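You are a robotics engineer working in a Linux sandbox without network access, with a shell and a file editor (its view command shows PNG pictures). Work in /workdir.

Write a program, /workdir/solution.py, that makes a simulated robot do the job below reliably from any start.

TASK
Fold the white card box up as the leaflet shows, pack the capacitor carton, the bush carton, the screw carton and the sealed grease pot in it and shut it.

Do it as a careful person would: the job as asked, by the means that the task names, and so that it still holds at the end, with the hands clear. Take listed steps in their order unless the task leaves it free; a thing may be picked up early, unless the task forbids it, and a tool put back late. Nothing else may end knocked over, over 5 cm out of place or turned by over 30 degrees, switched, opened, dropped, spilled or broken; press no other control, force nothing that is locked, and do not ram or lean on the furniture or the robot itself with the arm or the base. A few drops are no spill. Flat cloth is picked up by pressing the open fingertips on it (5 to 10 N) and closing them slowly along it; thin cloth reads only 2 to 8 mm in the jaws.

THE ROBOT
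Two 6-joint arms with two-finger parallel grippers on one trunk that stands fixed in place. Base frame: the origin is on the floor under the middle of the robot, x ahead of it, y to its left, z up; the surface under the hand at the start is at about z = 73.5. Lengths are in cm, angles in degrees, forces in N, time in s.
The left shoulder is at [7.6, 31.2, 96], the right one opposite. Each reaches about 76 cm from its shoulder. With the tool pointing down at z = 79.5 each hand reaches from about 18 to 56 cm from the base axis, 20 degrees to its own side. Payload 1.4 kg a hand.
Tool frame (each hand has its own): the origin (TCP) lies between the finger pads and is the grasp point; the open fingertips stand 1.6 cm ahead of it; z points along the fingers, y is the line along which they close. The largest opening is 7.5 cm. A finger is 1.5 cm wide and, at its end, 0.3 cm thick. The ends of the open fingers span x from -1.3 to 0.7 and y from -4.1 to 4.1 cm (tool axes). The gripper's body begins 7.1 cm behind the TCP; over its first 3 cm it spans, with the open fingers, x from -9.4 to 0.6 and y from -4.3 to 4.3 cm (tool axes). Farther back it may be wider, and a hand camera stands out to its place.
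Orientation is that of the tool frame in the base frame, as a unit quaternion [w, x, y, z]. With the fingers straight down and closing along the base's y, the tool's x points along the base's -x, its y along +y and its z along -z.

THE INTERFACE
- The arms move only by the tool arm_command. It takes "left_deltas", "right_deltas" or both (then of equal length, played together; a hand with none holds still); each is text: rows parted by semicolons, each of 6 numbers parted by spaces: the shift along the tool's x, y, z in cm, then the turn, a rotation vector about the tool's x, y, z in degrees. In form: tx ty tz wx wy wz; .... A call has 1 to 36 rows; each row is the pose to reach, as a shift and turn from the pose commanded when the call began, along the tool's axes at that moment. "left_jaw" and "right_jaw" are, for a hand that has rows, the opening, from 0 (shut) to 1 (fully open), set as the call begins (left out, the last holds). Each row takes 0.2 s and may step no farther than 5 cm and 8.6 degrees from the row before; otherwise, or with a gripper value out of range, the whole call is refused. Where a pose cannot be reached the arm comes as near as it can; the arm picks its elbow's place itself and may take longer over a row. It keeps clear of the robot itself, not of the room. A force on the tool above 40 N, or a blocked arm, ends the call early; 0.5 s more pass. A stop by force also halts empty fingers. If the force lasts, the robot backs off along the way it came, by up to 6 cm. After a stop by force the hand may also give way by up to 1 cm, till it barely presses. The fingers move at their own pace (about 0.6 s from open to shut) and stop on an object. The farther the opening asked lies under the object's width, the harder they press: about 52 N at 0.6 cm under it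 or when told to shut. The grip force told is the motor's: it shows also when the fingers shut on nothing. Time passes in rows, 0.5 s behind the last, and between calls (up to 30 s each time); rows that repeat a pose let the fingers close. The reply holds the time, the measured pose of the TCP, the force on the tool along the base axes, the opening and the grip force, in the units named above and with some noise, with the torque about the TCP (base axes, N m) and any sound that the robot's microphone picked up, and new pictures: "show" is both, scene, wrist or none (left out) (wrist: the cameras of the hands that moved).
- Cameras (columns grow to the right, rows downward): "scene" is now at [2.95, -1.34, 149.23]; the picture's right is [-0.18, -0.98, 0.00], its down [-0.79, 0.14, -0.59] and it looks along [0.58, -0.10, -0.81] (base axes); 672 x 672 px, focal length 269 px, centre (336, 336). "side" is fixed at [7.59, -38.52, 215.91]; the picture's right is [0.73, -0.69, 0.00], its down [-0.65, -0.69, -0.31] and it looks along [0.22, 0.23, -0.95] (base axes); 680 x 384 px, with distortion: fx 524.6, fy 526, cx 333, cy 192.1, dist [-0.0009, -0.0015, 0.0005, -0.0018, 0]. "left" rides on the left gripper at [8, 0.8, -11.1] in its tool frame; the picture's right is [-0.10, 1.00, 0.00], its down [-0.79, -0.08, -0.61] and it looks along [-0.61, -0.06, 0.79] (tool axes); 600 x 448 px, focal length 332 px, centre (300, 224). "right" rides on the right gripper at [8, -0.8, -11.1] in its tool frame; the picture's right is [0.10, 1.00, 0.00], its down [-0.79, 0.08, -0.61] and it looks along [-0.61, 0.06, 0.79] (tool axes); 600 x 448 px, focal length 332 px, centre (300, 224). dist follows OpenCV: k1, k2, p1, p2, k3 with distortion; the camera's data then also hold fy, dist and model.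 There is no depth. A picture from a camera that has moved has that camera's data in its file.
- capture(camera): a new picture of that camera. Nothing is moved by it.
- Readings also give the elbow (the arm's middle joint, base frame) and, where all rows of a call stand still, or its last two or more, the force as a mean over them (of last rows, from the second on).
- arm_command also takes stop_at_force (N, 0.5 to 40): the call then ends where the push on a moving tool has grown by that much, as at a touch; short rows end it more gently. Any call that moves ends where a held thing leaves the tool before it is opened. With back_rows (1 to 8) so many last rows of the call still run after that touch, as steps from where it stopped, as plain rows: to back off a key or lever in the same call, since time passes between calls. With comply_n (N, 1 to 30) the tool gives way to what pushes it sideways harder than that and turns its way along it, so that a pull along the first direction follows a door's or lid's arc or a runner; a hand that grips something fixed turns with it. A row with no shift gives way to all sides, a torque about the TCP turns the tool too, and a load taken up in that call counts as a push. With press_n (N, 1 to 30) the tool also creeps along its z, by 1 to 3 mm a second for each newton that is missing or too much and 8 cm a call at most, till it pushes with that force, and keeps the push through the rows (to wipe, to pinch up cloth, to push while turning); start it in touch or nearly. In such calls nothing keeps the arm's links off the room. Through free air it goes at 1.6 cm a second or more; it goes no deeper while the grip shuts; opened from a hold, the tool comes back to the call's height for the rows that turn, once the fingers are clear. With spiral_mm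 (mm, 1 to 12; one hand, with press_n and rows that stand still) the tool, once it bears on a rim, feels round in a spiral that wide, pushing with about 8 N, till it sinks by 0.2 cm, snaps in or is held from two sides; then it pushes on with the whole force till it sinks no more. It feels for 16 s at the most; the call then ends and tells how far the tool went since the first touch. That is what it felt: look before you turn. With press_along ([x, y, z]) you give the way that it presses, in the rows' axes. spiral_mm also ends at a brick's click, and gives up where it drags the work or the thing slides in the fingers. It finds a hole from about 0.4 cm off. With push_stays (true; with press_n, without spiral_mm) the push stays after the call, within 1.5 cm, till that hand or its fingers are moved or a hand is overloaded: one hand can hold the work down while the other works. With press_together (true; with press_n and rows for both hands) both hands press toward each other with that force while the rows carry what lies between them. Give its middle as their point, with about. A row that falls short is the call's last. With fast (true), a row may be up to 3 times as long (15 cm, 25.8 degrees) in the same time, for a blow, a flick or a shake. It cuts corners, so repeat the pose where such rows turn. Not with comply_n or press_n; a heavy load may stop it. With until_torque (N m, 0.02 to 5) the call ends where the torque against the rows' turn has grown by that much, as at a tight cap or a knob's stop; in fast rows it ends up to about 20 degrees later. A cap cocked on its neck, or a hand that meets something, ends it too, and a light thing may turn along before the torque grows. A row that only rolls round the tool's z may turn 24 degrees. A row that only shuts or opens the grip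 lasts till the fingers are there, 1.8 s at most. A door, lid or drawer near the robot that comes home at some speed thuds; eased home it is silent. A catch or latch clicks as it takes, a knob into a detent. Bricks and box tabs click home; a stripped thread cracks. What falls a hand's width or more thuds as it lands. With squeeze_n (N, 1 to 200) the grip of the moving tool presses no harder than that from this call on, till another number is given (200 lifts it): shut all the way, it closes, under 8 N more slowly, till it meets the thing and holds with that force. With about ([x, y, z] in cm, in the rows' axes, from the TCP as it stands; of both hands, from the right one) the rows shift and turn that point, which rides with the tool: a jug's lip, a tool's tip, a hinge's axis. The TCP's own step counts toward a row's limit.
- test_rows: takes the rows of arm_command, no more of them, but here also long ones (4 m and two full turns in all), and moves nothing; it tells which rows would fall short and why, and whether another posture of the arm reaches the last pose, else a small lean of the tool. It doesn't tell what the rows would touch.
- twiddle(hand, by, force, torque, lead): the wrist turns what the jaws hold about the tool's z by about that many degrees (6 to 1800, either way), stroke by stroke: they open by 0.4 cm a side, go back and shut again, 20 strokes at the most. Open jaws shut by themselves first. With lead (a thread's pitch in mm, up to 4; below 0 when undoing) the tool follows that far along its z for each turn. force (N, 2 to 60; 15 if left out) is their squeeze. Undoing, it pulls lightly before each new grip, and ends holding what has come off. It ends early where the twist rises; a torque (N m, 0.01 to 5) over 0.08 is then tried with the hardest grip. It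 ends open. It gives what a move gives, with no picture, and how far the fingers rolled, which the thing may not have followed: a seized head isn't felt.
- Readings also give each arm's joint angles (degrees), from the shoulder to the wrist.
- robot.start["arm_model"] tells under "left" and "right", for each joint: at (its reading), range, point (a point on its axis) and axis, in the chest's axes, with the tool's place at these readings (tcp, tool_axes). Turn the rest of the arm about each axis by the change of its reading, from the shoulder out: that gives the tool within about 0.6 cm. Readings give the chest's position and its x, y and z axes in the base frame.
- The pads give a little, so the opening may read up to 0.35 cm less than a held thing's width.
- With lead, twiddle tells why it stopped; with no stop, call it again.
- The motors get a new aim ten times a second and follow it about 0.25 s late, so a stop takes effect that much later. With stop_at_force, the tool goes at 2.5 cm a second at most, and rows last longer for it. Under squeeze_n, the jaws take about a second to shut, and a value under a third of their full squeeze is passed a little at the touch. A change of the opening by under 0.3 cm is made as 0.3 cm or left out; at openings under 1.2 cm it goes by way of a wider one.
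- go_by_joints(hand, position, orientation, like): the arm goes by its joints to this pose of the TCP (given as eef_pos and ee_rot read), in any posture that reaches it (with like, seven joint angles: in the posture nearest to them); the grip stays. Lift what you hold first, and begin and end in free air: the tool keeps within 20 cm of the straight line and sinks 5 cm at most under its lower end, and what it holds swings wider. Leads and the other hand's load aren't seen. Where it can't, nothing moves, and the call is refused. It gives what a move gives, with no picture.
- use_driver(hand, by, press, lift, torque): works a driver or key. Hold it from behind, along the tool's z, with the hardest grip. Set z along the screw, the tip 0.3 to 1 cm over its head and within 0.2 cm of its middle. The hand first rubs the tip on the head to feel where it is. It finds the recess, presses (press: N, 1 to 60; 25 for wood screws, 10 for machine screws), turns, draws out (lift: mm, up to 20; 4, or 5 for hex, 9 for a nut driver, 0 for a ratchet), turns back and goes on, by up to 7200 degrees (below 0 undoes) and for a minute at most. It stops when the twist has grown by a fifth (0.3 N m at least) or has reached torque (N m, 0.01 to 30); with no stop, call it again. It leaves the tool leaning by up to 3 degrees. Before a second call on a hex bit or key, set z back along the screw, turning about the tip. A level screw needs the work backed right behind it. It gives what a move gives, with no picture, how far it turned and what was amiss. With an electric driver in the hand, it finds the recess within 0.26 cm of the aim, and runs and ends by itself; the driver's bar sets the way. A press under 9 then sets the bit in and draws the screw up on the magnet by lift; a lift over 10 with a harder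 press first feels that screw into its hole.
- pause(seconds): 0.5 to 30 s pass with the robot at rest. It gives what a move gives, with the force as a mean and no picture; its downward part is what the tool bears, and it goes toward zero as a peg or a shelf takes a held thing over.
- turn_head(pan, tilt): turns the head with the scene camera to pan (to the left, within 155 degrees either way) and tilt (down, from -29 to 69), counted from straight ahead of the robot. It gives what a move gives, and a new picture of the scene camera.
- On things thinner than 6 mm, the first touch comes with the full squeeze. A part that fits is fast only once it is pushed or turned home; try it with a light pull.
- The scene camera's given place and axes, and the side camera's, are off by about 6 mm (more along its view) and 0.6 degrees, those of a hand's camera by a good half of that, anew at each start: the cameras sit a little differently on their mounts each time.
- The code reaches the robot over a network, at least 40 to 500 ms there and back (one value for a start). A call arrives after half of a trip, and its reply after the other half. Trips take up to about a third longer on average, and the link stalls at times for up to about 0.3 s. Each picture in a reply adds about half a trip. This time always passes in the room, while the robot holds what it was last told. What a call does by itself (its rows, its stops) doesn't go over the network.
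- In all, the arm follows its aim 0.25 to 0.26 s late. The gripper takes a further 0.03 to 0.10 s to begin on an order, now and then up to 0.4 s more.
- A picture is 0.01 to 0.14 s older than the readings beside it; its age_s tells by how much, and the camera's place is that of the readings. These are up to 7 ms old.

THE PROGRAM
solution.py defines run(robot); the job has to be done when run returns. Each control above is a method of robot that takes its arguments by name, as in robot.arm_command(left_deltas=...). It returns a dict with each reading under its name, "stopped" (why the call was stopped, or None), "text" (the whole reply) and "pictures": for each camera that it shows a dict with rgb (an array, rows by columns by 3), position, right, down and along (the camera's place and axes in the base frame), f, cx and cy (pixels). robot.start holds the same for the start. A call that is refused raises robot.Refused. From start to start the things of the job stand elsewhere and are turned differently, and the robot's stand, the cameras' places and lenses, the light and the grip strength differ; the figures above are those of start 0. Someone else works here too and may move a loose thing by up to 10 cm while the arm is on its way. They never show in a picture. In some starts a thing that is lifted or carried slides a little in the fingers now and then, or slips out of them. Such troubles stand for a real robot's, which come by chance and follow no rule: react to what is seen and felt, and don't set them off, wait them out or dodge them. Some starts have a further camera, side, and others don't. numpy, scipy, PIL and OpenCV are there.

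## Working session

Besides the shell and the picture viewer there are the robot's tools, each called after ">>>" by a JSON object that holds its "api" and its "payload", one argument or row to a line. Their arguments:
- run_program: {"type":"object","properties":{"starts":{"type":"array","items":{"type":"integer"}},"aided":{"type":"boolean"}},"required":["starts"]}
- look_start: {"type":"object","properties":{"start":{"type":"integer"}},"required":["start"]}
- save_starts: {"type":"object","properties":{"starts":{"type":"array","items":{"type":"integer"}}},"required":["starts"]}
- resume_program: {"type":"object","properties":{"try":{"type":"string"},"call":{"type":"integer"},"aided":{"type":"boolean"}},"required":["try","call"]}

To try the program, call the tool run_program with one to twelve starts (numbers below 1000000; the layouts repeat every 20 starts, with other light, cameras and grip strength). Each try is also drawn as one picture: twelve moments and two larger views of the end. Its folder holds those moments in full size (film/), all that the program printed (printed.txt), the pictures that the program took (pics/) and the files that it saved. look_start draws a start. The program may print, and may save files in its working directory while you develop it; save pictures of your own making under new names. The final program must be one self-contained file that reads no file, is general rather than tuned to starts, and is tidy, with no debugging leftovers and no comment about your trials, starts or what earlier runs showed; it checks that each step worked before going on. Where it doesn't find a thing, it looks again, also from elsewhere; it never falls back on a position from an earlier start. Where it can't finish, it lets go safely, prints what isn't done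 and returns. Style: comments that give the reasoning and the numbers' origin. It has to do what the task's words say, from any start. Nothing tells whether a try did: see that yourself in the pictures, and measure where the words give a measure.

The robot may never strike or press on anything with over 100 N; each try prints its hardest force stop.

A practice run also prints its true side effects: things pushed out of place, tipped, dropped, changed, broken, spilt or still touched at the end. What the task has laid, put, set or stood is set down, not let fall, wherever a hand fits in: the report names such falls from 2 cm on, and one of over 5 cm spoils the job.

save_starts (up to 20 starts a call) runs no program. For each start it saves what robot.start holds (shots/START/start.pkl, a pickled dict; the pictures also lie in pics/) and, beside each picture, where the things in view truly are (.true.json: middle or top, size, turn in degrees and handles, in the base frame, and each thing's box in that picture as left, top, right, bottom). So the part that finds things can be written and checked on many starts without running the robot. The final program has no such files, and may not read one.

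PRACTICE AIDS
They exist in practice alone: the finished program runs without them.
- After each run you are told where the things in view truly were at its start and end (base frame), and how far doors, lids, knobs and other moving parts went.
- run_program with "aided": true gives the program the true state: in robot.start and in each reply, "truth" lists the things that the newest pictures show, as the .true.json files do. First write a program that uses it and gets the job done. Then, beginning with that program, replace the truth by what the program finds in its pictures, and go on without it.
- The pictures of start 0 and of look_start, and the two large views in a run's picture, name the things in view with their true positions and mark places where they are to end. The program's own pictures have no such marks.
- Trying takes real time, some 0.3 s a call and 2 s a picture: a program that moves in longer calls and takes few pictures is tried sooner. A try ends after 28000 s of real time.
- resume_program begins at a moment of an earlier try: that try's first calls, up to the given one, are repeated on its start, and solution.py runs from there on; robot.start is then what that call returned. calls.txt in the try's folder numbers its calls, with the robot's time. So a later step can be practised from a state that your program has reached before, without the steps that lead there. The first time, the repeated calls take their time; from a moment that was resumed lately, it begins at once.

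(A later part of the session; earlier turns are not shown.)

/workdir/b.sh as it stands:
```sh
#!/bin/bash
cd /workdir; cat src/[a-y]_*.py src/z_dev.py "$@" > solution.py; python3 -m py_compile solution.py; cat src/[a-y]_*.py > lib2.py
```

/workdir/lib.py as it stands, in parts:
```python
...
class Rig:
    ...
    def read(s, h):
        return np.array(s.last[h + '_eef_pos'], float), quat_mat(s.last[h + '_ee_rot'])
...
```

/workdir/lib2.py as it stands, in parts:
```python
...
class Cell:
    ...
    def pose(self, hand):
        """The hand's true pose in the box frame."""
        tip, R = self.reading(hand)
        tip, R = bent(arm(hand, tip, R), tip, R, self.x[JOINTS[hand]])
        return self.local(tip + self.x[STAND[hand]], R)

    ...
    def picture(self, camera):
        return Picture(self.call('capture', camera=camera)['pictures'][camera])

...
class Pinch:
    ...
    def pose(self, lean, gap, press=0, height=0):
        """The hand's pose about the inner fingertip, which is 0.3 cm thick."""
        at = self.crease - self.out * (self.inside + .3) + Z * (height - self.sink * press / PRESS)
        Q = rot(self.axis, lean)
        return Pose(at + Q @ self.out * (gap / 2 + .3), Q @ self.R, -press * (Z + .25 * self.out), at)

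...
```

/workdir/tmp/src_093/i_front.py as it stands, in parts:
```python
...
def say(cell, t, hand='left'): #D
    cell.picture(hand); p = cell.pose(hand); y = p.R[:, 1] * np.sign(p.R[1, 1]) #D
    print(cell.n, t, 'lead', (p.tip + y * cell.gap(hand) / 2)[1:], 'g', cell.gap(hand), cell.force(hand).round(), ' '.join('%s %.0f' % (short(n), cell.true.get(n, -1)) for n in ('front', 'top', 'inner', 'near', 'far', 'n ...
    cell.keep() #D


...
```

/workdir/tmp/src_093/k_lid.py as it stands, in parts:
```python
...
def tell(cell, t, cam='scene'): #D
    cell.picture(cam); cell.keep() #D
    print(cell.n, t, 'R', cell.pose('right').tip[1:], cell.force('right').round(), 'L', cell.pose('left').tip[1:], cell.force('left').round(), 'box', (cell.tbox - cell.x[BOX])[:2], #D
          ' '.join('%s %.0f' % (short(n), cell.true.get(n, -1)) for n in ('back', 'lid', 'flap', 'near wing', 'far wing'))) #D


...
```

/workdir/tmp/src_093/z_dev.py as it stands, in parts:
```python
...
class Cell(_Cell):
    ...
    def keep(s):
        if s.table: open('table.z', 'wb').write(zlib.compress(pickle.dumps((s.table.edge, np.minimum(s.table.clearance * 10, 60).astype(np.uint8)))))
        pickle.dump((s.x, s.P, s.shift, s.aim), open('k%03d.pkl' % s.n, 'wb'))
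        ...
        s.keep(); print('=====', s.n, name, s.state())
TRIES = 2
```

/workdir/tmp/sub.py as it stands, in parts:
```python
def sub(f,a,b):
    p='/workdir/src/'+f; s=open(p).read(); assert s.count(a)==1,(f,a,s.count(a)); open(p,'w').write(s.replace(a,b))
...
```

```bash
cd /workdir; python3 - <<'E'
exec(open('/workdir/tmp/sub.py').read())
sub('i_front.py',"    cell.picture(hand); p = cell.pose(hand);","    PICS and cell.picture(hand); p = cell.pose(hand);")
sub('k_lid.py',"    cell.picture(cam); cell.keep() #D","    PICS and cell.picture(cam); cell.keep() #D")
sub('z_dev.py',"TRIES = 2","TRIES, PICS = 3, False")
E
./b.sh
```

```text
(no output)
```

>>> {"api": "run_program", "payload": {
  "starts": [112,113,114,115,116,117,118,119,120,121,122,123],
  "aided": true
}}

```text
start 112: the program ran to its end; ended at 1267 s after 614 calls; force stops 0; side effects: none; picture: runs/095_start112/film.png
truly, at the start (base frame, cm): white card box middle [25.9, -14.9, 73.6], turned 175.0 degrees; capacitor carton middle [33.6, 30.2, 75.8], turned -16.0 degrees; white card box inside top [25.9, -15.0, 73.8], turned 175.0 degrees; bush carton middle [38.7, 22.5, 75.7], turned -16.0 degrees; screw carton middle [30.6, 19.6, 75.6], turned -16.0 degrees; sealed grease pot middle [36.0, 12.9, 75.7], turned -16.0 degrees; white card box front wall middle [26.9, -3.6, 73.6], turned to -0.0 degrees (shut 90.0, open 0.0); white card box wall top middle [27.2, -0.6, 73.6], turned to -0.0 degrees (shut 90.0, open 0.0); spares board middle [35.0, 22.0, 74.1], turned -16.0 degrees; white card box inner wall middle [27.5, 2.3, 73.6], turned to -0.0 degrees (shut 90.0, open 0.0); white card box left front ear middle [38.7, -4.8, 73.6], turned to -0.0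 degrees (shut 90.0, open 0.0); white card box right front ear middle [15.2, -2.6, 73.6], turned to -0.0 degrees (shut 90.0, open 0.0); white card box left side middle [37.6, -16.0, 73.6], turned to -0.0 degrees (shut 90.0, open 0.0); white card box right side middle [14.1, -13.8, 73.6], turned to -0.0 degrees (shut 90.0, open 0.0); white card box back wall middle [24.8, -26.2, 73.6], turned to -0.0 degrees (shut 90.0, open 0.0); white card box left back ear middle [36.6, -27.2, 73.6], turned to 0.0 degrees (shut 90.0, open 0.0)
truly, at the end (base frame, cm): white card box middle [39.6, -8.8, 73.6], turned -176.0 degrees; capacitor carton middle [35.6, -6.7, 74.9], turned -26.0 degrees; white card box inside top [39.6, -9.0, 73.8], turned -176.0 degrees; bush carton middle [35.5, -13.3, 74.8], turned -11.0 degrees; screw carton middle [43.6, -5.4, 74.7], turned -86.0 degrees; sealed grease pot middle [43.2, -12.0, 74.9], turned 13.0 degrees; spares board middle [35.0, 22.0, 74.1], turned -16.0 degrees; white card box right back ear middle [33.9, -17.5, 76.3], turned to 89.7 degrees (shut 90.0, open 0.0); white card box back wall middle [40.2, -17.6, 76.3], turned to 87.6 degrees (shut 90.0, open 0.0); white card box left back ear middle [46.4, -16.7, 76.3], turned to 89.5 degrees (shut 90.0, open 0.0); white card box right lid wing middle [31.0, -9.7, 77.0], turned to 89.4 degrees (shut 90.0, open 0.0); white card box right side middle [30.5, -9.4, 76.3], turned to 89.2 degrees (shut 90.0, open 0.0); white card box lid middle [39.7, -9.5, 79.0], turned to 91.9 degrees (shut 90.0, open 0.0)
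truly, parts that move: white card box front wall turns from 90 (shut) to 0 (open) degrees: -0 at the start, -0.1 to 90.6 on the way, 89.6 at the end; white card box wall top turns from 90 (shut) to 0 (open) degrees: -0 at the start, -1.1 to 81.2 on the way, 77 at the end; white card box inner wall turns from 90 (shut) to 0 (open) degrees: -0 at the start, -0 to 125.5 on the way, 102.1 at the end; white card box left front ear turns from 90 (shut) to 0 (open) degrees: -0 at the start, -24.5 to 163.1 on the way, 89.6 at the end; white card box right front ear turns from 90 (shut) to 0 (open) degrees: -0 at the start, -21.1 to 163.5 on the way, 89.6 at the end; white card box left side turns from 90 (shut) to 0 (open) degrees: -0 at the start, -0 to 147.2 on the way, 89.8 at the end; white card box right side turns from 90 (shut) to 0 (open) degrees: -0 at the start, -0 to 146 on the way, 89.2 at the end; white card box back wall turns from 90 (shut) to 0 (open) degrees: -0 at the start, -0.5 to 90.5 on the way, 87.6 at the end

start 113: the program ran to its end; ended at 1083 s after 589 calls; force stops 1, the hardest at 40 N; side effects: none; picture: runs/095_start113/film.png
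truly, at the start (base frame, cm): white card box middle [33.8, -3.3, 73.6], turned -161.0 degrees; capacitor carton middle [43.5, 39.3, 75.8], turned -40.0 degrees; white card box inside top [33.9, -3.5, 73.8], turned -161.0 degrees; bush carton middle [45.1, 30.2, 75.7], turned -40.0 degrees; screw carton middle [36.5, 30.9, 75.6], turned -40.0 degrees; sealed grease pot middle [38.6, 22.5, 75.7], turned -40.0 degrees; white card box right side middle [22.6, -7.1, 73.6], turned to 0.0 degrees (shut 90.0, open 0.0); white card box right front ear middle [19.1, 3.6, 73.6], turned to -0.0 degrees (shut 90.0, open 0.0); white card box front wall middle [30.2, 7.4, 73.6], turned to -0.0 degrees (shut 90.0, open 0.0); white card box wall top middle [29.3, 10.2, 73.6], turned to -0.0 degrees (shut 90.0, open 0.0); white card box inner wall middle [28.4, 13.0, 73.6], turned to -0.0 degrees (shut 90.0, open 0.0); white card box right back ear middle [26.2, -17.8, 73.6], turned to 0.0 degrees (shut 90.0, open 0.0); white card box back wall middle [37.4, -14.1, 73.6], turned to -0.0 degrees (shut 90.0, open 0.0); spares board middle [41.4, 31.3, 74.1], turned -40.0 degrees; white card box left side middle [45.0, 0.4, 73.6], turned to 0.0 degrees (shut 90.0, open 0.0); white card box left front ear middle [41.5, 11.1, 73.6], turned to -0.0 degrees (shut 90.0, open 0.0)
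truly, at the end (base frame, cm): white card box middle [39.2, -8.2, 73.6], turned -177.0 degrees; capacitor carton middle [35.3, -6.0, 74.9], turned -27.0 degrees; bush carton middle [35.5, -12.6, 74.8], turned -12.0 degrees; screw carton middle [43.3, -5.1, 74.7], turned -87.0 degrees; sealed grease pot middle [42.6, -11.1, 74.9], turned -100.0 degrees; spares board middle [41.4, 31.3, 74.1], turned -40.0 degrees; white card box back wall middle [39.6, -17.0, 76.3], turned to 87.6 degrees (shut 90.0, open 0.0); white card box left back ear middle [45.9, -16.2, 76.3], turned to 89.6 degrees (shut 90.0, open 0.0); white card box right lid wing middle [30.5, -8.9, 77.0], turned to 89.8 degrees (shut 90.0, open 0.0)
truly, parts that move: white card box right side turns from 90 (shut) to 0 (open) degrees: 0 at the start, 0 to 142.6 on the way, 89.2 at the end; white card box right front ear turns from 90 (shut) to 0 (open) degrees: -0 at the start, -12.5 to 165.1 on the way, 89.6 at the end; white card box front wall turns from 90 (shut) to 0 (open) degrees: -0 at the start, -0.3 to 90.6 on the way, 89.6 at the end; white card box wall top turns from 90 (shut) to 0 (open) degrees: -0 at the start, -0.1 to 81.2 on the way, 78 at the end; white card box inner wall turns from 90 (shut) to 0 (open) degrees: -0 at the start, -0 to 125 on the way, 101 at the end; white card box right back ear turns from 90 (shut) to 0 (open) degrees: 0 at the start, -12.4 to 169 on the way, 89.6 at the end; white card box back wall turns from 90 (shut) to 0 (open) degrees: -0 at the start, -1.1 to 90.5 on the way, 87.6 at the end; white card box left side turns from 90 (shut) to 0 (open) degrees: 0 at the start, 0 to 147.5 on the way, 88.9 at the end

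start 114: the program ran to its end; ended at 1138 s after 631 calls; force stops 0; side effects: none; picture: runs/095_start114/film.png
truly, at the start (base frame, cm): white card box middle [29.9, -13.0, 73.6], turned 179.0 degrees; capacitor carton middle [37.5, 19.1, 75.8], turned 103.0 degrees; white card box inside top [29.9, -13.1, 73.8], turned 179.0 degrees; bush carton middle [41.8, 27.3, 75.7], turned 103.0 degrees; screw carton middle [48.2, 21.6, 75.6], turned 103.0 degrees; sealed grease pot middle [51.5, 29.6, 75.7], turned 103.0 degrees; white card box front wall middle [30.1, -1.6, 73.6], turned to -0.0 degrees (shut 90.0, open 0.0); white card box wall top middle [30.1, 1.4, 73.6], turned to -0.0 degrees (shut 90.0, open 0.0); white card box inner wall middle [30.2, 4.3, 73.6], turned to -0.0 degrees (shut 90.0, open 0.0); white card box right front ear middle [18.3, -1.5, 73.6], turned to -0.0 degrees (shut 90.0, open 0.0); white card box right side middle [18.1, -12.8, 73.6], turned to -0.0 degrees (shut 90.0, open 0.0); white card box left front ear middle [41.9, -1.9, 73.6], turned to -0.0 degrees (shut 90.0, open 0.0); white card box left side middle [41.7, -13.1, 73.6], turned to 0.0 degrees (shut 90.0, open 0.0); white card box back wall middle [29.8, -24.3, 73.6], turned to -0.0 degrees (shut 90.0, open 0.0); white card box right back ear middle [18.0, -24.0, 73.6], turned to 0.0 degrees (shut 90.0, open 0.0); white card box left back ear middle [41.6, -24.4, 73.6], turned to 0.0 degrees (shut 90.0, open 0.0)
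truly, at the end (base frame, cm): white card box middle [39.3, -8.9, 73.6], turned -177.0 degrees; capacitor carton middle [35.3, -6.5, 74.9], turned 152.0 degrees; white card box inside top [39.3, -9.0, 73.8], turned -177.0 degrees; bush carton middle [35.4, -13.3, 74.8], turned 166.0 degrees; screw carton middle [43.5, -6.0, 74.7], turned 93.0 degrees; sealed grease pot middle [42.8, -12.1, 74.9], turned 90.0 degrees; spares board middle [44.0, 24.3, 74.1], turned 103.0 degrees; white card box right back ear middle [33.5, -17.5, 76.3], turned to 89.6 degrees (shut 90.0, open 0.0); white card box back wall middle [39.7, -17.6, 76.3], turned to 87.6 degrees (shut 90.0, open 0.0); white card box left back ear middle [46.0, -16.9, 76.3], turned to 89.6 degrees (shut 90.0, open 0.0); white card box right lid wing middle [30.7, -9.6, 77.0], turned to 90.5 degrees (shut 90.0, open 0.0); white card box lid middle [39.4, -9.6, 79.1], turned to 91.5 degrees (shut 90.0, open 0.0); white card box right side middle [30.1, -9.3, 76.3], turned to 89.2 degrees (shut 90.0, open 0.0)
truly, parts that move: white card box front wall turns from 90 (shut) to 0 (open) degrees: -0 at the start, -0.1 to 90.6 on the way, 89.6 at the end; white card box wall top turns from 90 (shut) to 0 (open) degrees: -0 at the start, -1.2 to 81.8 on the way, 78 at the end; white card box inner wall turns from 90 (shut) to 0 (open) degrees: -0 at the start, -0 to 125.8 on the way, 101.1 at the end; white card box right front ear turns from 90 (shut) to 0 (open) degrees: -0 at the start, -17.1 to 168.5 on the way, 89.6 at the end; white card box right side turns from 90 (shut) to 0 (open) degrees: -0 at the start, -0 to 144.3 on the way, 89.2 at the end; white card box left front ear turns from 90 (shut) to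 0 (open) degrees: -0 at the start, -24.2 to 164.5 on the way, 89.6 at the end; white card box left side turns from 90 (shut) to 0 (open) degrees: 0 at the start, 0 to 147.1 on the way, 88.8 at the end; white card box back wall turns from 90 (shut) to 0 (open) degrees: -0 at the start, -0.3 to 90.5 on the way, 87.6 at the end

start 115: the program ran to its end; ended at 1293 s after 671 calls; force stops 5, the hardest at 50 N; side effects: none; picture: runs/095_start115/film.png
truly, at the start (base frame, cm): white card box middle [49.1, -8.8, 73.6], turned -179.0 degrees; capacitor carton middle [37.7, 20.2, 75.8], turned 91.0 degrees; white card box inside top [49.1, -8.9, 73.8], turned -179.0 degrees; bush carton middle [43.6, 27.3, 75.7], turned 91.0 degrees; screw carton middle [48.7, 20.4, 75.6], turned 91.0 degrees; sealed grease pot middle [53.6, 27.5, 75.7], turned 91.0 degrees; white card box right front ear middle [37.1, 2.3, 73.6], turned to -0.0 degrees (shut 90.0, open 0.0); white card box right side middle [37.3, -9.0, 73.6], turned to 0.0 degrees (shut 90.0, open 0.0); spares board middle [45.1, 23.9, 74.1], turned 91.0 degrees; white card box right back ear middle [37.5, -20.2, 73.6], turned to 0.0 degrees (shut 90.0, open 0.0); white card box front wall middle [48.9, 2.6, 73.6], turned to -0.0 degrees (shut 90.0, open 0.0); white card box wall top middle [48.8, 5.5, 73.6], turned to -0.0 degrees (shut 90.0, open 0.0); white card box inner wall middle [48.8, 8.5, 73.6], turned to -0.0 degrees (shut 90.0, open 0.0); white card box back wall middle [49.3, -20.1, 73.6], turned to -0.0 degrees (shut 90.0, open 0.0); white card box right lid wing middle [38.7, -31.4, 73.6], turned to 0.0 degrees (shut 90.0, open 0.0); white card box left front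 ear middle [60.7, 2.7, 73.6], turned to -0.0 degrees (shut 90.0, open 0.0)
truly, at the end (base frame, cm): white card box middle [39.4, -8.7, 73.6], turned -176.0 degrees; capacitor carton middle [35.4, -6.5, 74.9], turned 153.0 degrees; white card box inside top [39.5, -8.9, 73.8], turned -176.0 degrees; bush carton middle [35.8, -13.3, 74.8], turned 168.0 degrees; screw carton middle [43.6, -5.8, 74.7], turned 93.0 degrees; sealed grease pot middle [42.9, -12.2, 74.9], turned 81.0 degrees; white card box right back ear middle [33.8, -17.4, 76.3], turned to 89.5 degrees (shut 90.0, open 0.0); spares board middle [45.1, 23.9, 74.1], turned 91.0 degrees; white card box back wall middle [40.0, -17.4, 76.3], turned to 87.5 degrees (shut 90.0, open 0.0); white card box left back ear middle [46.3, -16.6, 76.3], turned to 89.5 degrees (shut 90.0, open 0.0); white card box right lid wing middle [30.9, -9.6, 77.1], turned to 94.3 degrees (shut 90.0, open 0.0); white card box right side middle [30.3, -9.3, 76.3], turned to 89.1 degrees (shut 90.0, open 0.0); white card box lid middle [39.5, -9.4, 79.2], turned to 90.8 degrees (shut 90.0, open 0.0)
truly, parts that move: white card box right front ear turns from 90 (shut) to 0 (open) degrees: -0 at the start, -20.9 to 165.1 on the way, 89.6 at the end; white card box right side turns from 90 (shut) to 0 (open) degrees: 0 at the start, 0 to 145.7 on the way, 89.1 at the end; white card box right back ear turns from 90 (shut) to 0 (open) degrees: 0 at the start, -21.1 to 166.1 on the way, 89.5 at the end; white card box front wall turns from 90 (shut) to 0 (open) degrees: -0 at the start, -0.2 to 90.6 on the way, 89.6 at the end; white card box wall top turns from 90 (shut) to 0 (open) degrees: -0 at the start, -0.1 to 81.9 on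 the way, 78.2 at the end; white card box inner wall turns from 90 (shut) to 0 (open) degrees: -0 at the start, -0 to 126.7 on the way, 100.8 at the end; white card box back wall turns from 90 (shut) to 0 (open) degrees: -0 at the start, -1.1 to 90.5 on the way, 87.5 at the end; white card box right lid wing turns from 90 (shut) to 0 (open) degrees: 0 at the start, 0 to 169.4 on the way, 94.3 at the end

start 116: the program ran to its end; ended at 451 s after 240 calls; force stops 0; side effects: none; picture: runs/095_start116/film.png
truly, at the start (base frame, cm): white card box middle [44.9, -8.2, 73.6], turned 177.0 degrees; capacitor carton middle [42.2, 22.8, 75.8], turned 98.0 degrees; white card box inside top [44.9, -8.3, 73.8], turned 177.0 degrees; bush carton middle [47.1, 30.7, 75.7], turned 98.0 degrees; screw carton middle [53.1, 24.5, 75.6], turned 98.0 degrees; sealed grease pot middle [57.0, 32.1, 75.7], turned 98.0 degrees; white card box right side middle [33.1, -7.5, 73.6], turned to 0.0 degrees (shut 90.0, open 0.0); white card box right front ear middle [33.8, 3.7, 73.6], turned to -0.0 degrees (shut 90.0, open 0.0); white card box right back ear middle [32.5, -18.7, 73.6], turned to 0.0 degrees (shut 90.0, open 0.0); spares board middle [49.1, 27.4, 74.1], turned 98.0 degrees; white card box front wall middle [45.6, 3.1, 73.6], turned to -0.0 degrees (shut 90.0, open 0.0); white card box wall top middle [45.7, 6.1, 73.6], turned to -0.0 degrees (shut 90.0, open 0.0); white card box back wall middle [44.2, -19.5, 73.6], turned to -0.0 degrees (shut 90.0, open 0.0); white card box inner wall middle [45.9, 9.0, 73.6], turned to -0.0 degrees (shut 90.0, open 0.0); white card box right lid wing middle [32.9, -30.0, 73.6], turned to 0.0 degrees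 (shut 90.0, open 0.0); white card box left side middle [56.7, -8.9, 73.6], turned to 0.0 degrees (shut 90.0, open 0.0)
truly, at the end (base frame, cm): white card box middle [40.7, -19.6, 73.7], turned 180.0 degrees; capacitor carton middle [42.2, 22.8, 75.8], turned 98.0 degrees; white card box inside top [40.7, -19.8, 73.8], turned 180.0 degrees; bush carton middle [47.1, 30.7, 75.7], turned 98.0 degrees; screw carton middle [53.1, 24.5, 75.6], turned 98.0 degrees; sealed grease pot middle [57.0, 32.1, 75.7], turned 98.0 degrees; white card box right side middle [31.2, -19.6, 76.3], turned to 83.8 degrees (shut 90.0, open 0.0); white card box right front ear middle [31.0, -8.3, 76.3], turned to -4.8 degrees (shut 90.0, open 0.0); white card box front wall middle [40.7, -8.3, 73.7], turned to 0.2 degrees (shut 90.0, open 0.0); white card box wall top middle [40.7, -5.3, 73.7], turned to 0.0 degrees (shut 90.0, open 0.0); white card box left side middle [50.1, -19.7, 76.3], turned to 83.5 degrees (shut 90.0, open 0.0); white card box left front ear middle [50.4, -8.4, 76.3], turned to -4.9 degrees (shut 90.0, open 0.0); white card box inner wall middle [40.7, -2.4, 73.7], turned to 0.0 degrees (shut 90.0, open 0.0); white card box right back ear middle [30.9, -30.8, 76.3], turned to -4.9 degrees (shut 90.0, open 0.0); white card box back wall middle [40.6, -31.0, 73.7], turned to -0.2 degrees (shut 90.0, open 0.0); white card box right lid wing middle [29.8, -42.0, 73.7], turned to 0.0 degrees (shut 90.0, open 0.0)
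truly, parts that move: white card box right side turns from 90 (shut) to 0 (open) degrees: 0 at the start, 0 to 146.4 on the way, 83.8 at the end; white card box right front ear turns from 90 (shut) to 0 (open) degrees: -0 at the start, -22.4 to 0.6 on the way, -4.8 at the end; white card box right back ear turns from 90 (shut) to 0 (open) degrees: 0 at the start, -22.6 to 0.6 on the way, -4.9 at the end; white card box front wall turns from 90 (shut) to 0 (open) degrees: -0 at the start, -0 to 0.2 on the way, 0.2 at the end; white card box wall top turns from 90 (shut) to 0 (open) degrees: -0 at the start, -0 to -0 on the way, 0 at the end; white card box back wall turns from 90 (shut) to 0 (open) degrees: -0 at the start, -0.2 to -0 on the way, -0.2 at the end; white card box inner wall turns from 90 (shut) to 0 (open) degrees: -0 at the start, -0 to -0 on the way, 0 at the end; white card box right lid wing turns from 90 (shut) to 0 (open) degrees: 0 at the start, 0 to 0 on the way, 0 at the end

start 117: the program ran to its end; ended at 245 s after 155 calls; force stops 16, the hardest at 50 N; side effects: kitbox is still touched; kitbox left side is still touched; picture: runs/095_start117/film.png
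truly, at the start (base frame, cm): white card box middle [33.2, -7.6, 73.6], turned 175.0 degrees; capacitor carton middle [36.4, 35.3, 75.8], turned 11.0 degrees; white card box inside top [33.2, -7.7, 73.8], turned 175.0 degrees; bush carton middle [44.5, 30.8, 75.7], turned 11.0 degrees; screw carton middle [38.6, 24.5, 75.6], turned 11.0 degrees; sealed grease pot middle [46.4, 21.0, 75.7], turned 11.0 degrees; white card box right side middle [21.5, -6.5, 73.6], turned to 0.0 degrees (shut 90.0, open 0.0); white card box right front ear middle [22.5, 4.7, 73.6], turned to -0.0 degrees (shut 90.0, open 0.0); white card box front wall middle [34.3, 3.7, 73.6], turned to -0.0 degrees (shut 90.0, open 0.0); white card box wall top middle [34.6, 6.7, 73.6], turned to -0.0 degrees (shut 90.0, open 0.0); white card box inner wall middle [34.8, 9.6, 73.6], turned to -0.0 degrees (shut 90.0, open 0.0); white card box right back ear middle [20.4, -17.7, 73.6], turned to 0.0 degrees (shut 90.0, open 0.0); white card box back wall middle [32.2, -18.8, 73.6], turned to -0.0 degrees (shut 90.0, open 0.0); white card box left side middle [45.0, -8.7, 73.6], turned to 0.0 degrees (shut 90.0, open 0.0); white card box left front ear middle [46.0, 2.5, 73.6], turned to -0.0 degrees (shut 90.0, open 0.0); spares board middle [41.3, 28.6, 74.1], turned 11.0 degrees
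truly, at the end (base frame, cm): white card box middle [33.0, -21.1, 73.6], turned 173.0 degrees; capacitor carton middle [36.4, 35.3, 75.8], turned 11.0 degrees; white card box inside top [33.0, -21.3, 73.8], turned 173.0 degrees; bush carton middle [44.5, 30.8, 75.7], turned 11.0 degrees; screw carton middle [38.6, 24.5, 75.6], turned 11.0 degrees; sealed grease pot middle [46.4, 21.0, 75.7], turned 11.0 degrees; white card box left side middle [44.0, -22.4, 75.5], turned to 44.3 degrees (shut 90.0, open 0.0); white card box left front ear middle [45.3, -11.3, 75.5], turned to 0.0 degrees (shut 90.0, open 0.0); white card box left back ear middle [42.6, -33.6, 75.5], turned to 0.0 degrees (shut 90.0, open 0.0); white card box front wall middle [34.3, -9.9, 73.7], turned to 0.0 degrees (shut 90.0, open 0.0); white card box back wall middle [31.7, -32.4, 73.6], turned to 0.0 degrees (shut 90.0, open 0.0); white card box wall top middle [34.7, -6.9, 73.7], turned to -0.0 degrees (shut 90.0, open 0.0); white card box inner wall middle [35.1, -4.0, 73.7], turned to -0.0 degrees (shut 90.0, open 0.0); card box leaflet middle [62.2, -11.4, 86.8], turned -85.0 degrees; white card box right side middle [21.3, -19.7, 73.7], turned to 0.1 degrees (shut 90.0, open 0.0); white card box left lid wing middle [41.0, -44.7, 73.7], turned to 0.0 degrees (shut 90.0, open 0.0)
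truly, parts that move: white card box right side turns from 90 (shut) to 0 (open) degrees: 0 at the start, 0 to 0.1 on the way, 0.1 at the end; white card box right front ear turns from 90 (shut) to 0 (open) degrees: -0 at the start, -0 to -0 on the way, 0 at the end; white card box front wall turns from 90 (shut) to 0 (open) degrees: -0 at the start, -0 to 0.1 on the way, 0 at the end; white card box wall top turns from 90 (shut) to 0 (open) degrees: -0 at the start, -0 to -0 on the way, -0 at the end; white card box inner wall turns from 90 (shut) to 0 (open) degrees: -0 at the start, -0 to -0 on the way, -0 at the end; white card box right back ear turns from 90 (shut) to 0 (open) degrees: 0 at the start, 0 to 0 on the way, 0 at the end; white card box back wall turns from 90 (shut) to 0 (open) degrees: -0 at the start, -0 to 0.1 on the way, 0 at the end; white card box left side turns from 90 (shut) to 0 (open) degrees: 0 at the start, 0 to 47.5 on the way, 44.3 at the end

start 118: the program ran to its end; ended at 1076 s after 597 calls; force stops 0; side effects: none; picture: runs/095_start118/film.png
truly, at the start (base frame, cm): white card box middle [48.2, -23.5, 73.6], turned -142.0 degrees; capacitor carton middle [56.1, 23.3, 75.8], turned 1.0 degrees; bush carton middle [63.2, 17.4, 75.7], turned 1.0 degrees; screw carton middle [56.2, 12.3, 75.6], turned 1.0 degrees; sealed grease pot middle [63.3, 7.4, 75.7], turned 1.0 degrees; white card box inner wall middle [37.6, -9.9, 73.6], turned to -0.0 degrees (shut 90.0, open 0.0); white card box wall top middle [39.4, -12.2, 73.6], turned to -0.0 degrees (shut 90.0, open 0.0); white card box right front ear middle [32.0, -21.9, 73.6], turned to -0.0 degrees (shut 90.0, open 0.0); white card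 box front wall middle [41.3, -14.6, 73.6], turned to -0.0 degrees (shut 90.0, open 0.0); white card box left front ear middle [50.6, -7.4, 73.6], turned to -0.0 degrees (shut 90.0, open 0.0); white card box right side middle [38.9, -30.8, 73.6], turned to 0.0 degrees (shut 90.0, open 0.0); white card box left side middle [57.5, -16.2, 73.6], turned to 0.0 degrees (shut 90.0, open 0.0); white card box right back ear middle [45.8, -39.6, 73.6], turned to 0.0 degrees (shut 90.0, open 0.0); white card box back wall middle [55.2, -32.4, 73.6], turned to -0.0 degrees (shut 90.0, open 0.0); white card box left back ear middle [64.4, -25.1, 73.6], turned to 0.0 degrees (shut 90.0, open 0.0); spares board middle [59.7, 15.9, 74.1], turned 1.0 degrees
truly, at the end (base frame, cm): white card box middle [40.2, -8.8, 73.6], turned -177.0 degrees; capacitor carton middle [36.3, -6.7, 74.9], turned -27.0 degrees; white card box inside top [40.2, -9.0, 73.8], turned -177.0 degrees; bush carton middle [36.5, -13.1, 74.8], turned -87.0 degrees; screw carton middle [44.4, -6.7, 74.7], turned -87.0 degrees; sealed grease pot middle [43.6, -12.8, 74.9], turned -35.0 degrees; white card box right back ear middle [34.4, -17.4, 76.3], turned to 89.4 degrees (shut 90.0, open 0.0); white card box back wall middle [40.6, -17.6, 76.3], turned to 87.5 degrees (shut 90.0, open 0.0); white card box left back ear middle [46.9, -16.9, 76.3], turned to 89.6 degrees (shut 90.0, open 0.0); white card box right lid wing middle [31.6, -9.5, 77.1], turned to 92.9 degrees (shut 90.0, open 0.0); white card box lid middle [40.2, -9.5, 79.2], turned to 90.9 degrees (shut 90.0, open 0.0); white card box right side middle [31.0, -9.2, 76.3], turned to 89.4 degrees (shut 90.0, open 0.0)
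truly, parts that move: white card box inner wall turns from 90 (shut) to 0 (open) degrees: -0 at the start, -0 to 125.1 on the way, 101.1 at the end; white card box wall top turns from 90 (shut) to 0 (open) degrees: -0 at the start, -0.1 to 81.5 on the way, 77.9 at the end; white card box right front ear turns from 90 (shut) to 0 (open) degrees: -0 at the start, -10.3 to 167.5 on the way, 89.6 at the end; white card box front wall turns from 90 (shut) to 0 (open) degrees: -0 at the start, -0.2 to 90.9 on the way, 89.6 at the end; white card box left front ear turns from 90 (shut) to 0 (open) degrees: -0 at the start, -17.1 to 163.9 on the way, 89.6 at the end; white card box right side turns from 90 (shut) to 0 (open) degrees: 0 at the start, -0.1 to 139.9 on the way, 89.4 at the end; white card box left side turns from 90 (shut) to 0 (open) degrees: 0 at the start, 0 to 142.6 on the way, 88.9 at the end; white card box right back ear turns from 90 (shut) to 0 (open) degrees: 0 at the start, -10.3 to 171.1 on the way, 89.4 at the end

start 119: the program ran to its end; ended at 1265 s after 708 calls; force stops 4, the hardest at 43 N; side effects: none; picture: runs/095_start119/film.png
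truly, at the start (base frame, cm): white card box middle [50.0, -22.2, 73.6], turned -178.0 degrees; capacitor carton middle [59.8, 15.7, 75.8], turned -100.0 degrees; white card box inside top [50.0, -22.4, 73.8], turned -178.0 degrees; bush carton middle [52.6, 9.9, 75.7], turned -100.0 degrees; screw carton middle [49.0, 17.7, 75.6], turned -100.0 degrees; sealed grease pot middle [42.8, 11.7, 75.7], turned -100.0 degrees; white card box right front ear middle [37.8, -11.4, 73.6], turned to -0.0 degrees (shut 90.0, open 0.0); white card box right side middle [38.2, -22.6, 73.6], turned to 0.0 degrees (shut 90.0, open 0.0); spares board middle [51.8, 13.6, 74.1], turned -100.0 degrees; white card box front wall middle [49.6, -10.9, 73.6], turned to -0.0 degrees (shut 90.0, open 0.0); white card box wall top middle [49.5, -7.9, 73.6], turned to -0.0 degrees (shut 90.0, open 0.0); white card box inner wall middle [49.4, -5.0, 73.6], turned to -0.0 degrees (shut 90.0, open 0.0); white card box right back ear middle [38.6, -33.9, 73.6], turned to 0.0 degrees (shut 90.0, open 0.0); white card box back wall middle [50.4, -33.6, 73.6], turned to -0.0 degrees (shut 90.0, open 0.0); white card box left front ear middle [61.4, -10.6, 73.6], turned to -0.0 degrees (shut 90.0, open 0.0); white card box left side middle [61.8, -21.8, 73.6], turned to 0.0 degrees (shut 90.0, open 0.0)
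truly, at the end (base frame, cm): white card box middle [39.8, -7.9, 73.6], turned -178.0 degrees; capacitor carton middle [36.1, -5.4, 74.9], turned -72.0 degrees; bush carton middle [35.7, -12.3, 74.8], turned -88.0 degrees; screw carton middle [43.8, -5.3, 74.7], turned -88.0 degrees; sealed grease pot middle [43.2, -11.0, 74.9], turned -164.0 degrees; white card box right back ear middle [33.8, -16.5, 76.3], turned to 89.6 degrees (shut 90.0, open 0.0); white card box back wall middle [40.1, -16.7, 76.3], turned to 87.5 degrees (shut 90.0, open 0.0); white card box left back ear middle [46.3, -16.0, 76.3], turned to 89.5 degrees (shut 90.0, open 0.0); white card box right lid wing middle [31.0, -8.5, 77.2], turned to 87.9 degrees (shut 90.0, open 0.0)
truly, parts that move: white card box right front ear turns from 90 (shut) to 0 (open) degrees: -0 at the start, -10.1 to 166 on the way, 89.6 at the end; white card box right side turns from 90 (shut) to 0 (open) degrees: 0 at the start, 0 to 141.4 on the way, 89.1 at the end; white card box front wall turns from 90 (shut) to 0 (open) degrees: -0 at the start, -0.2 to 90.6 on the way, 89.6 at the end; white card box wall top turns from 90 (shut) to 0 (open) degrees: -0 at the start, -0.1 to 81.4 on the way, 78.1 at the end; white card box inner wall turns from 90 (shut) to 0 (open) degrees: -0 at the start, -0 to 124.6 on the way, 100.9 at the end; white card box right back ear turns from 90 (shut) to 0 (open) degrees: 0 at the start, -10.2 to 170.7 on the way, 89.6 at the end; white card box back wall turns from 90 (shut) to 0 (open) degrees: -0 at the start, -0.6 to 90.5 on the way, 87.5 at the end; white card box left front ear turns from 90 (shut) to 0 (open) degrees: -0 at the start, -28.1 to 163.8 on the way,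 89.6 at the end

start 120: the program ran to its end; ended at 447 s after 254 calls; force stops 1, the hardest at 40 N; side effects: none; picture: runs/095_start120/film.png
truly, at the start (base frame, cm): white card box middle [50.9, -21.1, 73.6], turned 151.0 degrees; capacitor carton middle [58.8, 26.7, 75.8], turned -54.0 degrees; white card box inside top [50.8, -21.2, 73.8], turned 151.0 degrees; bush carton middle [58.0, 17.5, 75.7], turned -54.0 degrees; screw carton middle [49.8, 20.3, 75.6], turned -54.0 degrees; sealed grease pot middle [49.8, 11.7, 75.7], turned -54.0 degrees; white card box right side middle [40.6, -15.3, 73.6], turned to 0.0 degrees (shut 90.0, open 0.0); white card box right back ear middle [35.1, -25.1, 73.6], turned to 0.0 degrees (shut 90.0, open 0.0); white card box right front ear middle [46.1, -5.5, 73.6], turned to -0.0 degrees (shut 90.0, open 0.0); white card box right lid wing middle [30.5, -35.4, 73.6], turned to 0.0 degrees (shut 90.0, open 0.0); white card box back wall middle [45.3, -30.9, 73.6], turned to -0.0 degrees (shut 90.0, open 0.0); white card box front wall middle [56.4, -11.2, 73.6], turned to -0.0 degrees (shut 90.0, open 0.0); white card box wall top middle [57.9, -8.6, 73.6], turned to -0.0 degrees (shut 90.0, open 0.0); white card box inner wall middle [59.3, -6.0, 73.6], turned to -0.0 degrees (shut 90.0, open 0.0); white card box lid middle [40.1, -40.4, 73.6], turned to -0.0 degrees (shut 90.0, open 0.0); spares board middle [54.7, 19.5, 74.1], turned -54.0 degrees
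truly, at the end (base frame, cm): white card box middle [35.2, -15.3, 35.5], turned 90.0 degrees; capacitor carton middle [58.8, 26.7, 75.8], turned -54.0 degrees; white card box inside top [35.0, -15.3, 35.4], turned 90.0 degrees; bush carton middle [58.0, 17.5, 75.7], turned -54.0 degrees; screw carton middle [49.8, 20.3, 75.6], turned -54.0 degrees; sealed grease pot middle [49.8, 11.7, 75.7], turned -54.0 degrees
truly, parts that move: white card box right side turns from 90 (shut) to 0 (open) degrees: 0 at the start, 0 to 138.9 on the way, 80.4 at the end; white card box right back ear turns from 90 (shut) to 0 (open) degrees: 0 at the start, -8.5 to 169.4 on the way, 89.4 at the end; white card box right front ear turns from 90 (shut) to 0 (open) degrees: -0 at the start, -8.5 to 63.4 on the way, 63.2 at the end; white card box right lid wing turns from 90 (shut) to 0 (open) degrees: 0 at the start, 0 to 0 on the way, 0 at the end; white card box back wall turns from 90 (shut) to 0 (open) degrees: -0 at the start, -1.3 to 0.1 on the way, -1.3 at the end; white card box front wall turns from 90 (shut) to 0 (open) degrees: -0 at the start, -6.8 to 0.4 on the way, -0.4 at the end; white card box wall top turns from 90 (shut) to 0 (open) degrees: -0 at the start, -3.1 to -0 on the way, -1.3 at the end; white card box inner wall turns from 90 (shut) to 0 (open) degrees: -0 at the start, -2.5 to 0.1 on the way, -1.3 at the end

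start 121: the program ran to its end; ended at 1216 s after 573 calls; force stops 1, the hardest at 40 N; side effects: none; picture: runs/095_start121/film.png
truly, at the start (base frame, cm): white card box middle [37.6, -16.0, 73.6], turned 172.0 degrees; capacitor carton middle [46.7, 17.5, 75.8], turned -127.0 degrees; white card box inside top [37.5, -16.1, 73.8], turned 172.0 degrees; bush carton middle [37.7, 15.5, 75.7], turned -127.0 degrees; screw carton middle [37.9, 24.1, 75.6], turned -127.0 degrees; sealed grease pot middle [29.7, 21.5, 75.7], turned -127.0 degrees; white card box right front ear middle [27.4, -3.2, 73.6], turned to -0.0 degrees (shut 90.0, open 0.0); white card box right side middle [25.9, -14.3, 73.6], turned to -0.0 degrees (shut 90.0, open 0.0); white card box front wall middle [39.1, -4.8, 73.6], turned to -0.0 degrees (shut 90.0, open 0.0); white card box wall top middle [39.6, -1.8, 73.6], turned to -0.0 degrees (shut 90.0, open 0.0); white card box inner wall middle [40.0, 1.1, 73.6], turned to -0.0 degrees (shut 90.0, open 0.0); white card box right back ear middle [24.3, -25.5, 73.6], turned to 0.0 degrees (shut 90.0, open 0.0); spares board middle [38.6, 19.2, 74.1], turned -127.0 degrees; white card box back wall middle [36.0, -27.2, 73.6], turned to -0.0 degrees (shut 90.0, open 0.0); white card box left front ear middle [50.8, -6.5, 73.6], turned to -0.0 degrees (shut 90.0, open 0.0); white card box left side middle [49.3, -17.6, 73.6], turned to 0.0 degrees (shut 90.0, open 0.0)
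truly, at the end (base frame, cm): white card box middle [39.1, -8.7, 73.6], turned -177.0 degrees; capacitor carton middle [35.2, -6.3, 74.9], turned 154.0 degrees; white card box inside top [39.1, -8.9, 73.8], turned -177.0 degrees; bush carton middle [35.3, -13.1, 74.8], turned 169.0 degrees; screw carton middle [43.5, -5.4, 74.7], turned 94.0 degrees; sealed grease pot middle [42.6, -12.2, 74.8], turned -108.0 degrees; white card box right back ear middle [33.3, -17.4, 76.3], turned to 89.6 degrees (shut 90.0, open 0.0); spares board middle [38.6, 19.2, 74.1], turned -127.0 degrees; white card box back wall middle [39.6, -17.5, 76.3], turned to 87.6 degrees (shut 90.0, open 0.0); white card box left back ear middle [45.8, -16.7, 76.3], turned to 89.6 degrees (shut 90.0, open 0.0); white card box right lid wing middle [30.5, -9.6, 77.0], turned to 91.9 degrees (shut 90.0, open 0.0); white card box lid middle [39.1, -9.4, 79.1], turned to 91.5 degrees (shut 90.0, open 0.0)
truly, parts that move: white card box right front ear turns from 90 (shut) to 0 (open) degrees: -0 at the start, -15.1 to 166.6 on the way, 89.6 at the end; white card box right side turns from 90 (shut) to 0 (open) degrees: -0 at the start, -0 to 142.3 on the way, 89.2 at the end; white card box front wall turns from 90 (shut) to 0 (open) degrees: -0 at the start, -0.3 to 90.6 on the way, 89.6 at the end; white card box wall top turns from 90 (shut) to 0 (open) degrees: -0 at the start, -0.2 to 82.3 on the way, 78.2 at the end; white card box inner wall turns from 90 (shut) to 0 (open) degrees: -0 at the start, -0 to 125.8 on the way, 100.9 at the end; white card box right back ear turns from 90 (shut) to 0 (open) degrees: 0 at the start, -15 to 168 on the way, 89.6 at the end; white card box back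 wall turns from 90 (shut) to 0 (open) degrees: -0 at the start, -1.3 to 90.5 on the way, 87.6 at the end; white card box left front ear turns from 90 (shut) to 0 (open) degrees: -0 at the start, -17.7 to 166.1 on the way, 89.6 at the end

start 122: the program ran to its end; ended at 1163 s after 609 calls; force stops 0; side effects: none; picture: runs/095_start122/film.png
truly, at the start (base frame, cm): white card box middle [47.4, -18.6, 73.6], turned -168.0 degrees; capacitor carton middle [50.1, 13.9, 75.8], turned 177.0 degrees; white card box inside top [47.4, -18.8, 73.8], turned -168.0 degrees; bush carton middle [43.4, 20.2, 75.7], turned 177.0 degrees; screw carton middle [50.6, 24.9, 75.6], turned 177.0 degrees; sealed grease pot middle [43.9, 30.2, 75.7], turned 177.0 degrees; white card box right front ear middle [33.5, -10.0, 73.6], turned to -0.0 degrees (shut 90.0, open 0.0); white card box right side middle [35.8, -21.0, 73.6], turned to 0.0 degrees (shut 90.0, open 0.0); white card box wall top middle [44.4, -4.6, 73.6], turned to -0.0 degrees (shut 90.0, open 0.0); white card box front wall middle [45.0, -7.5, 73.6], turned to -0.0 degrees (shut 90.0, open 0.0); white card box inner wall middle [43.8, -1.7, 73.6], turned to -0.0 degrees (shut 90.0, open 0.0); white card box right back ear middle [38.2, -32.1, 73.6], turned to 0.0 degrees (shut 90.0, open 0.0); white card box left front ear middle [56.6, -5.2, 73.6], turned to -0.0 degrees (shut 90.0, open 0.0); white card box back wall middle [49.7, -29.7, 73.6], turned to -0.0 degrees (shut 90.0, open 0.0); white card box left side middle [58.9, -16.2, 73.6], turned to 0.0 degrees (shut 90.0, open 0.0); spares board middle [47.0, 21.6, 74.1], turned 177.0 degrees
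truly, at the end (base frame, cm): white card box middle [39.0, -9.1, 73.6], turned -177.0 degrees; capacitor carton middle [34.9, -6.8, 74.9], turned 153.0 degrees; bush carton middle [35.0, -13.4, 74.8], turned 167.0 degrees; screw carton middle [43.1, -6.1, 74.7], turned 93.0 degrees; sealed grease pot middle [42.3, -12.5, 74.9], turned 177.0 degrees; white card box right back ear middle [33.1, -17.7, 76.3], turned to 89.6 degrees (shut 90.0, open 0.0); white card box back wall middle [39.4, -17.8, 76.3], turned to 87.5 degrees (shut 90.0, open 0.0); spares board middle [47.0, 21.6, 74.1], turned 177.0 degrees; white card box left back ear middle [45.6, -17.1, 76.3], turned to 89.6 degrees (shut 90.0, open 0.0); white card box right lid wing middle [30.3, -9.8, 77.2], turned to 90.0 degrees (shut 90.0, open 0.0); white card box lid middle [39.0, -9.8, 79.2], turned to 90.6 degrees (shut 90.0, open 0.0); white card box right side middle [29.8, -9.5, 76.3], turned to 89.1 degrees (shut 90.0, open 0.0)
truly, parts that move: white card box right front ear turns from 90 (shut) to 0 (open) degrees: -0 at the start, -15.8 to 166.5 on the way, 89.6 at the end; white card box right side turns from 90 (shut) to 0 (open) degrees: 0 at the start, 0 to 143.6 on the way, 89.1 at the end; white card box wall top turns from 90 (shut) to 0 (open) degrees: -0 at the start, -0.1 to 82.2 on the way, 78.4 at the end; white card box front wall turns from 90 (shut) to 0 (open) degrees: -0 at the start, -0.2 to 90.6 on the way, 89.6 at the end; white card box inner wall turns from 90 (shut) to 0 (open) degrees: -0 at the start, -0 to 124.7 on the way, 100.6 at the end; white card box right back ear turns from 90 (shut) to 0 (open) degrees: 0 at the start, -16 to 167.5 on the way, 89.6 at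 the end; white card box left front ear turns from 90 (shut) to 0 (open) degrees: -0 at the start, -21.6 to 164.7 on the way, 89.6 at the end; white card box back wall turns from 90 (shut) to 0 (open) degrees: -0 at the start, -1 to 90.5 on the way, 87.5 at the end

start 123: the program ran to its end; ended at 1215 s after 607 calls; force stops 0; side effects: none; picture: runs/095_start123/film.png
truly, at the start (base frame, cm): white card box middle [35.9, -12.2, 73.6], turned 179.0 degrees; capacitor carton middle [47.0, 20.0, 75.8], turned -112.0 degrees; white card box inside top [35.9, -12.4, 73.8], turned 179.0 degrees; bush carton middle [38.8, 15.7, 75.7], turned -112.0 degrees; screw carton middle [36.7, 24.1, 75.6], turned -112.0 degrees; sealed grease pot middle [29.5, 19.4, 75.7], turned -112.0 degrees; white card box right front ear middle [24.2, -0.7, 73.6], turned to -0.0 degrees (shut 90.0, open 0.0); spares board middle [38.7, 19.5, 74.1], turned -112.0 degrees; white card box front wall middle [36.0, -0.9, 73.6], turned to -0.0 degrees (shut 90.0, open 0.0); white card box wall top middle [36.1, 2.1, 73.6], turned to -0.0 degrees (shut 90.0, open 0.0); white card box inner wall middle [36.1, 5.1, 73.6], turned to -0.0 degrees (shut 90.0, open 0.0); white card box right side middle [24.0, -12.0, 73.6], turned to 0.0 degrees (shut 90.0, open 0.0); white card box left front ear middle [47.8, -1.1, 73.6], turned to -0.0 degrees (shut 90.0, open 0.0); white card box right back ear middle [23.9, -23.2, 73.6], turned to 0.0 degrees (shut 90.0, open 0.0); white card box left side middle [47.7, -12.4, 73.6], turned to 0.0 degrees (shut 90.0, open 0.0); white card box back wall middle [35.7, -23.5, 73.6], turned to -0.0 degrees (shut 90.0, open 0.0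)
truly, at the end (base frame, cm): white card box middle [39.3, -8.8, 73.6], turned -178.0 degrees; capacitor carton middle [35.8, -6.9, 74.9], turned -28.0 degrees; white card box inside top [39.3, -9.0, 73.8], turned -178.0 degrees; bush carton middle [35.9, -13.5, 74.8], turned -13.0 degrees; white card box right back ear middle [33.4, -17.4, 76.3], turned to 89.6 degrees (shut 90.0, open 0.0); white card box back wall middle [39.7, -17.6, 76.3], turned to 87.5 degrees (shut 90.0, open 0.0); spares board middle [38.7, 19.5, 74.1], turned -112.0 degrees; white card box left back ear middle [45.9, -16.9, 76.3], turned to 89.6 degrees (shut 90.0, open 0.0); white card box right lid wing middle [30.6, -9.5, 77.1], turned to 89.8 degrees (shut 90.0, open 0.0); white card box lid middle [39.3, -9.5, 79.1], turned to 91.0 degrees (shut 90.0, open 0.0); white card box right side middle [30.1, -9.2, 76.3], turned to 89.1 degrees (shut 90.0, open 0.0)
truly, parts that move: white card box right front ear turns from 90 (shut) to 0 (open) degrees: -0 at the start, -7.4 to 164.4 on the way, 89.6 at the end; white card box front wall turns from 90 (shut) to 0 (open) degrees: -0 at the start, -0.1 to 90.8 on the way, 89.6 at the end; white card box wall top turns from 90 (shut) to 0 (open) degrees: -0 at the start, -0.1 to 81.3 on the way, 77.5 at the end; white card box inner wall turns from 90 (shut) to 0 (open) degrees: -0 at the start, -0 to 124.8 on the way, 101.5 at the end; white card box right side turns from 90 (shut) to 0 (open) degrees: 0 at the start, 0 to 138.7 on the way, 89.1 at the end; white card box left front ear turns from 90 (shut) to 0 (open) degrees: -0 at the start, -17.5 to 163.5 on the way, 89.6 at the end; white card box right back ear turns from 90 (shut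) to 0 (open) degrees: 0 at the start, -7.4 to 167.5 on the way, 89.6 at the end; white card box left side turns from 90 (shut) to 0 (open) degrees: 0 at the start, 0 to 142.8 on the way, 88.8 at the end
```

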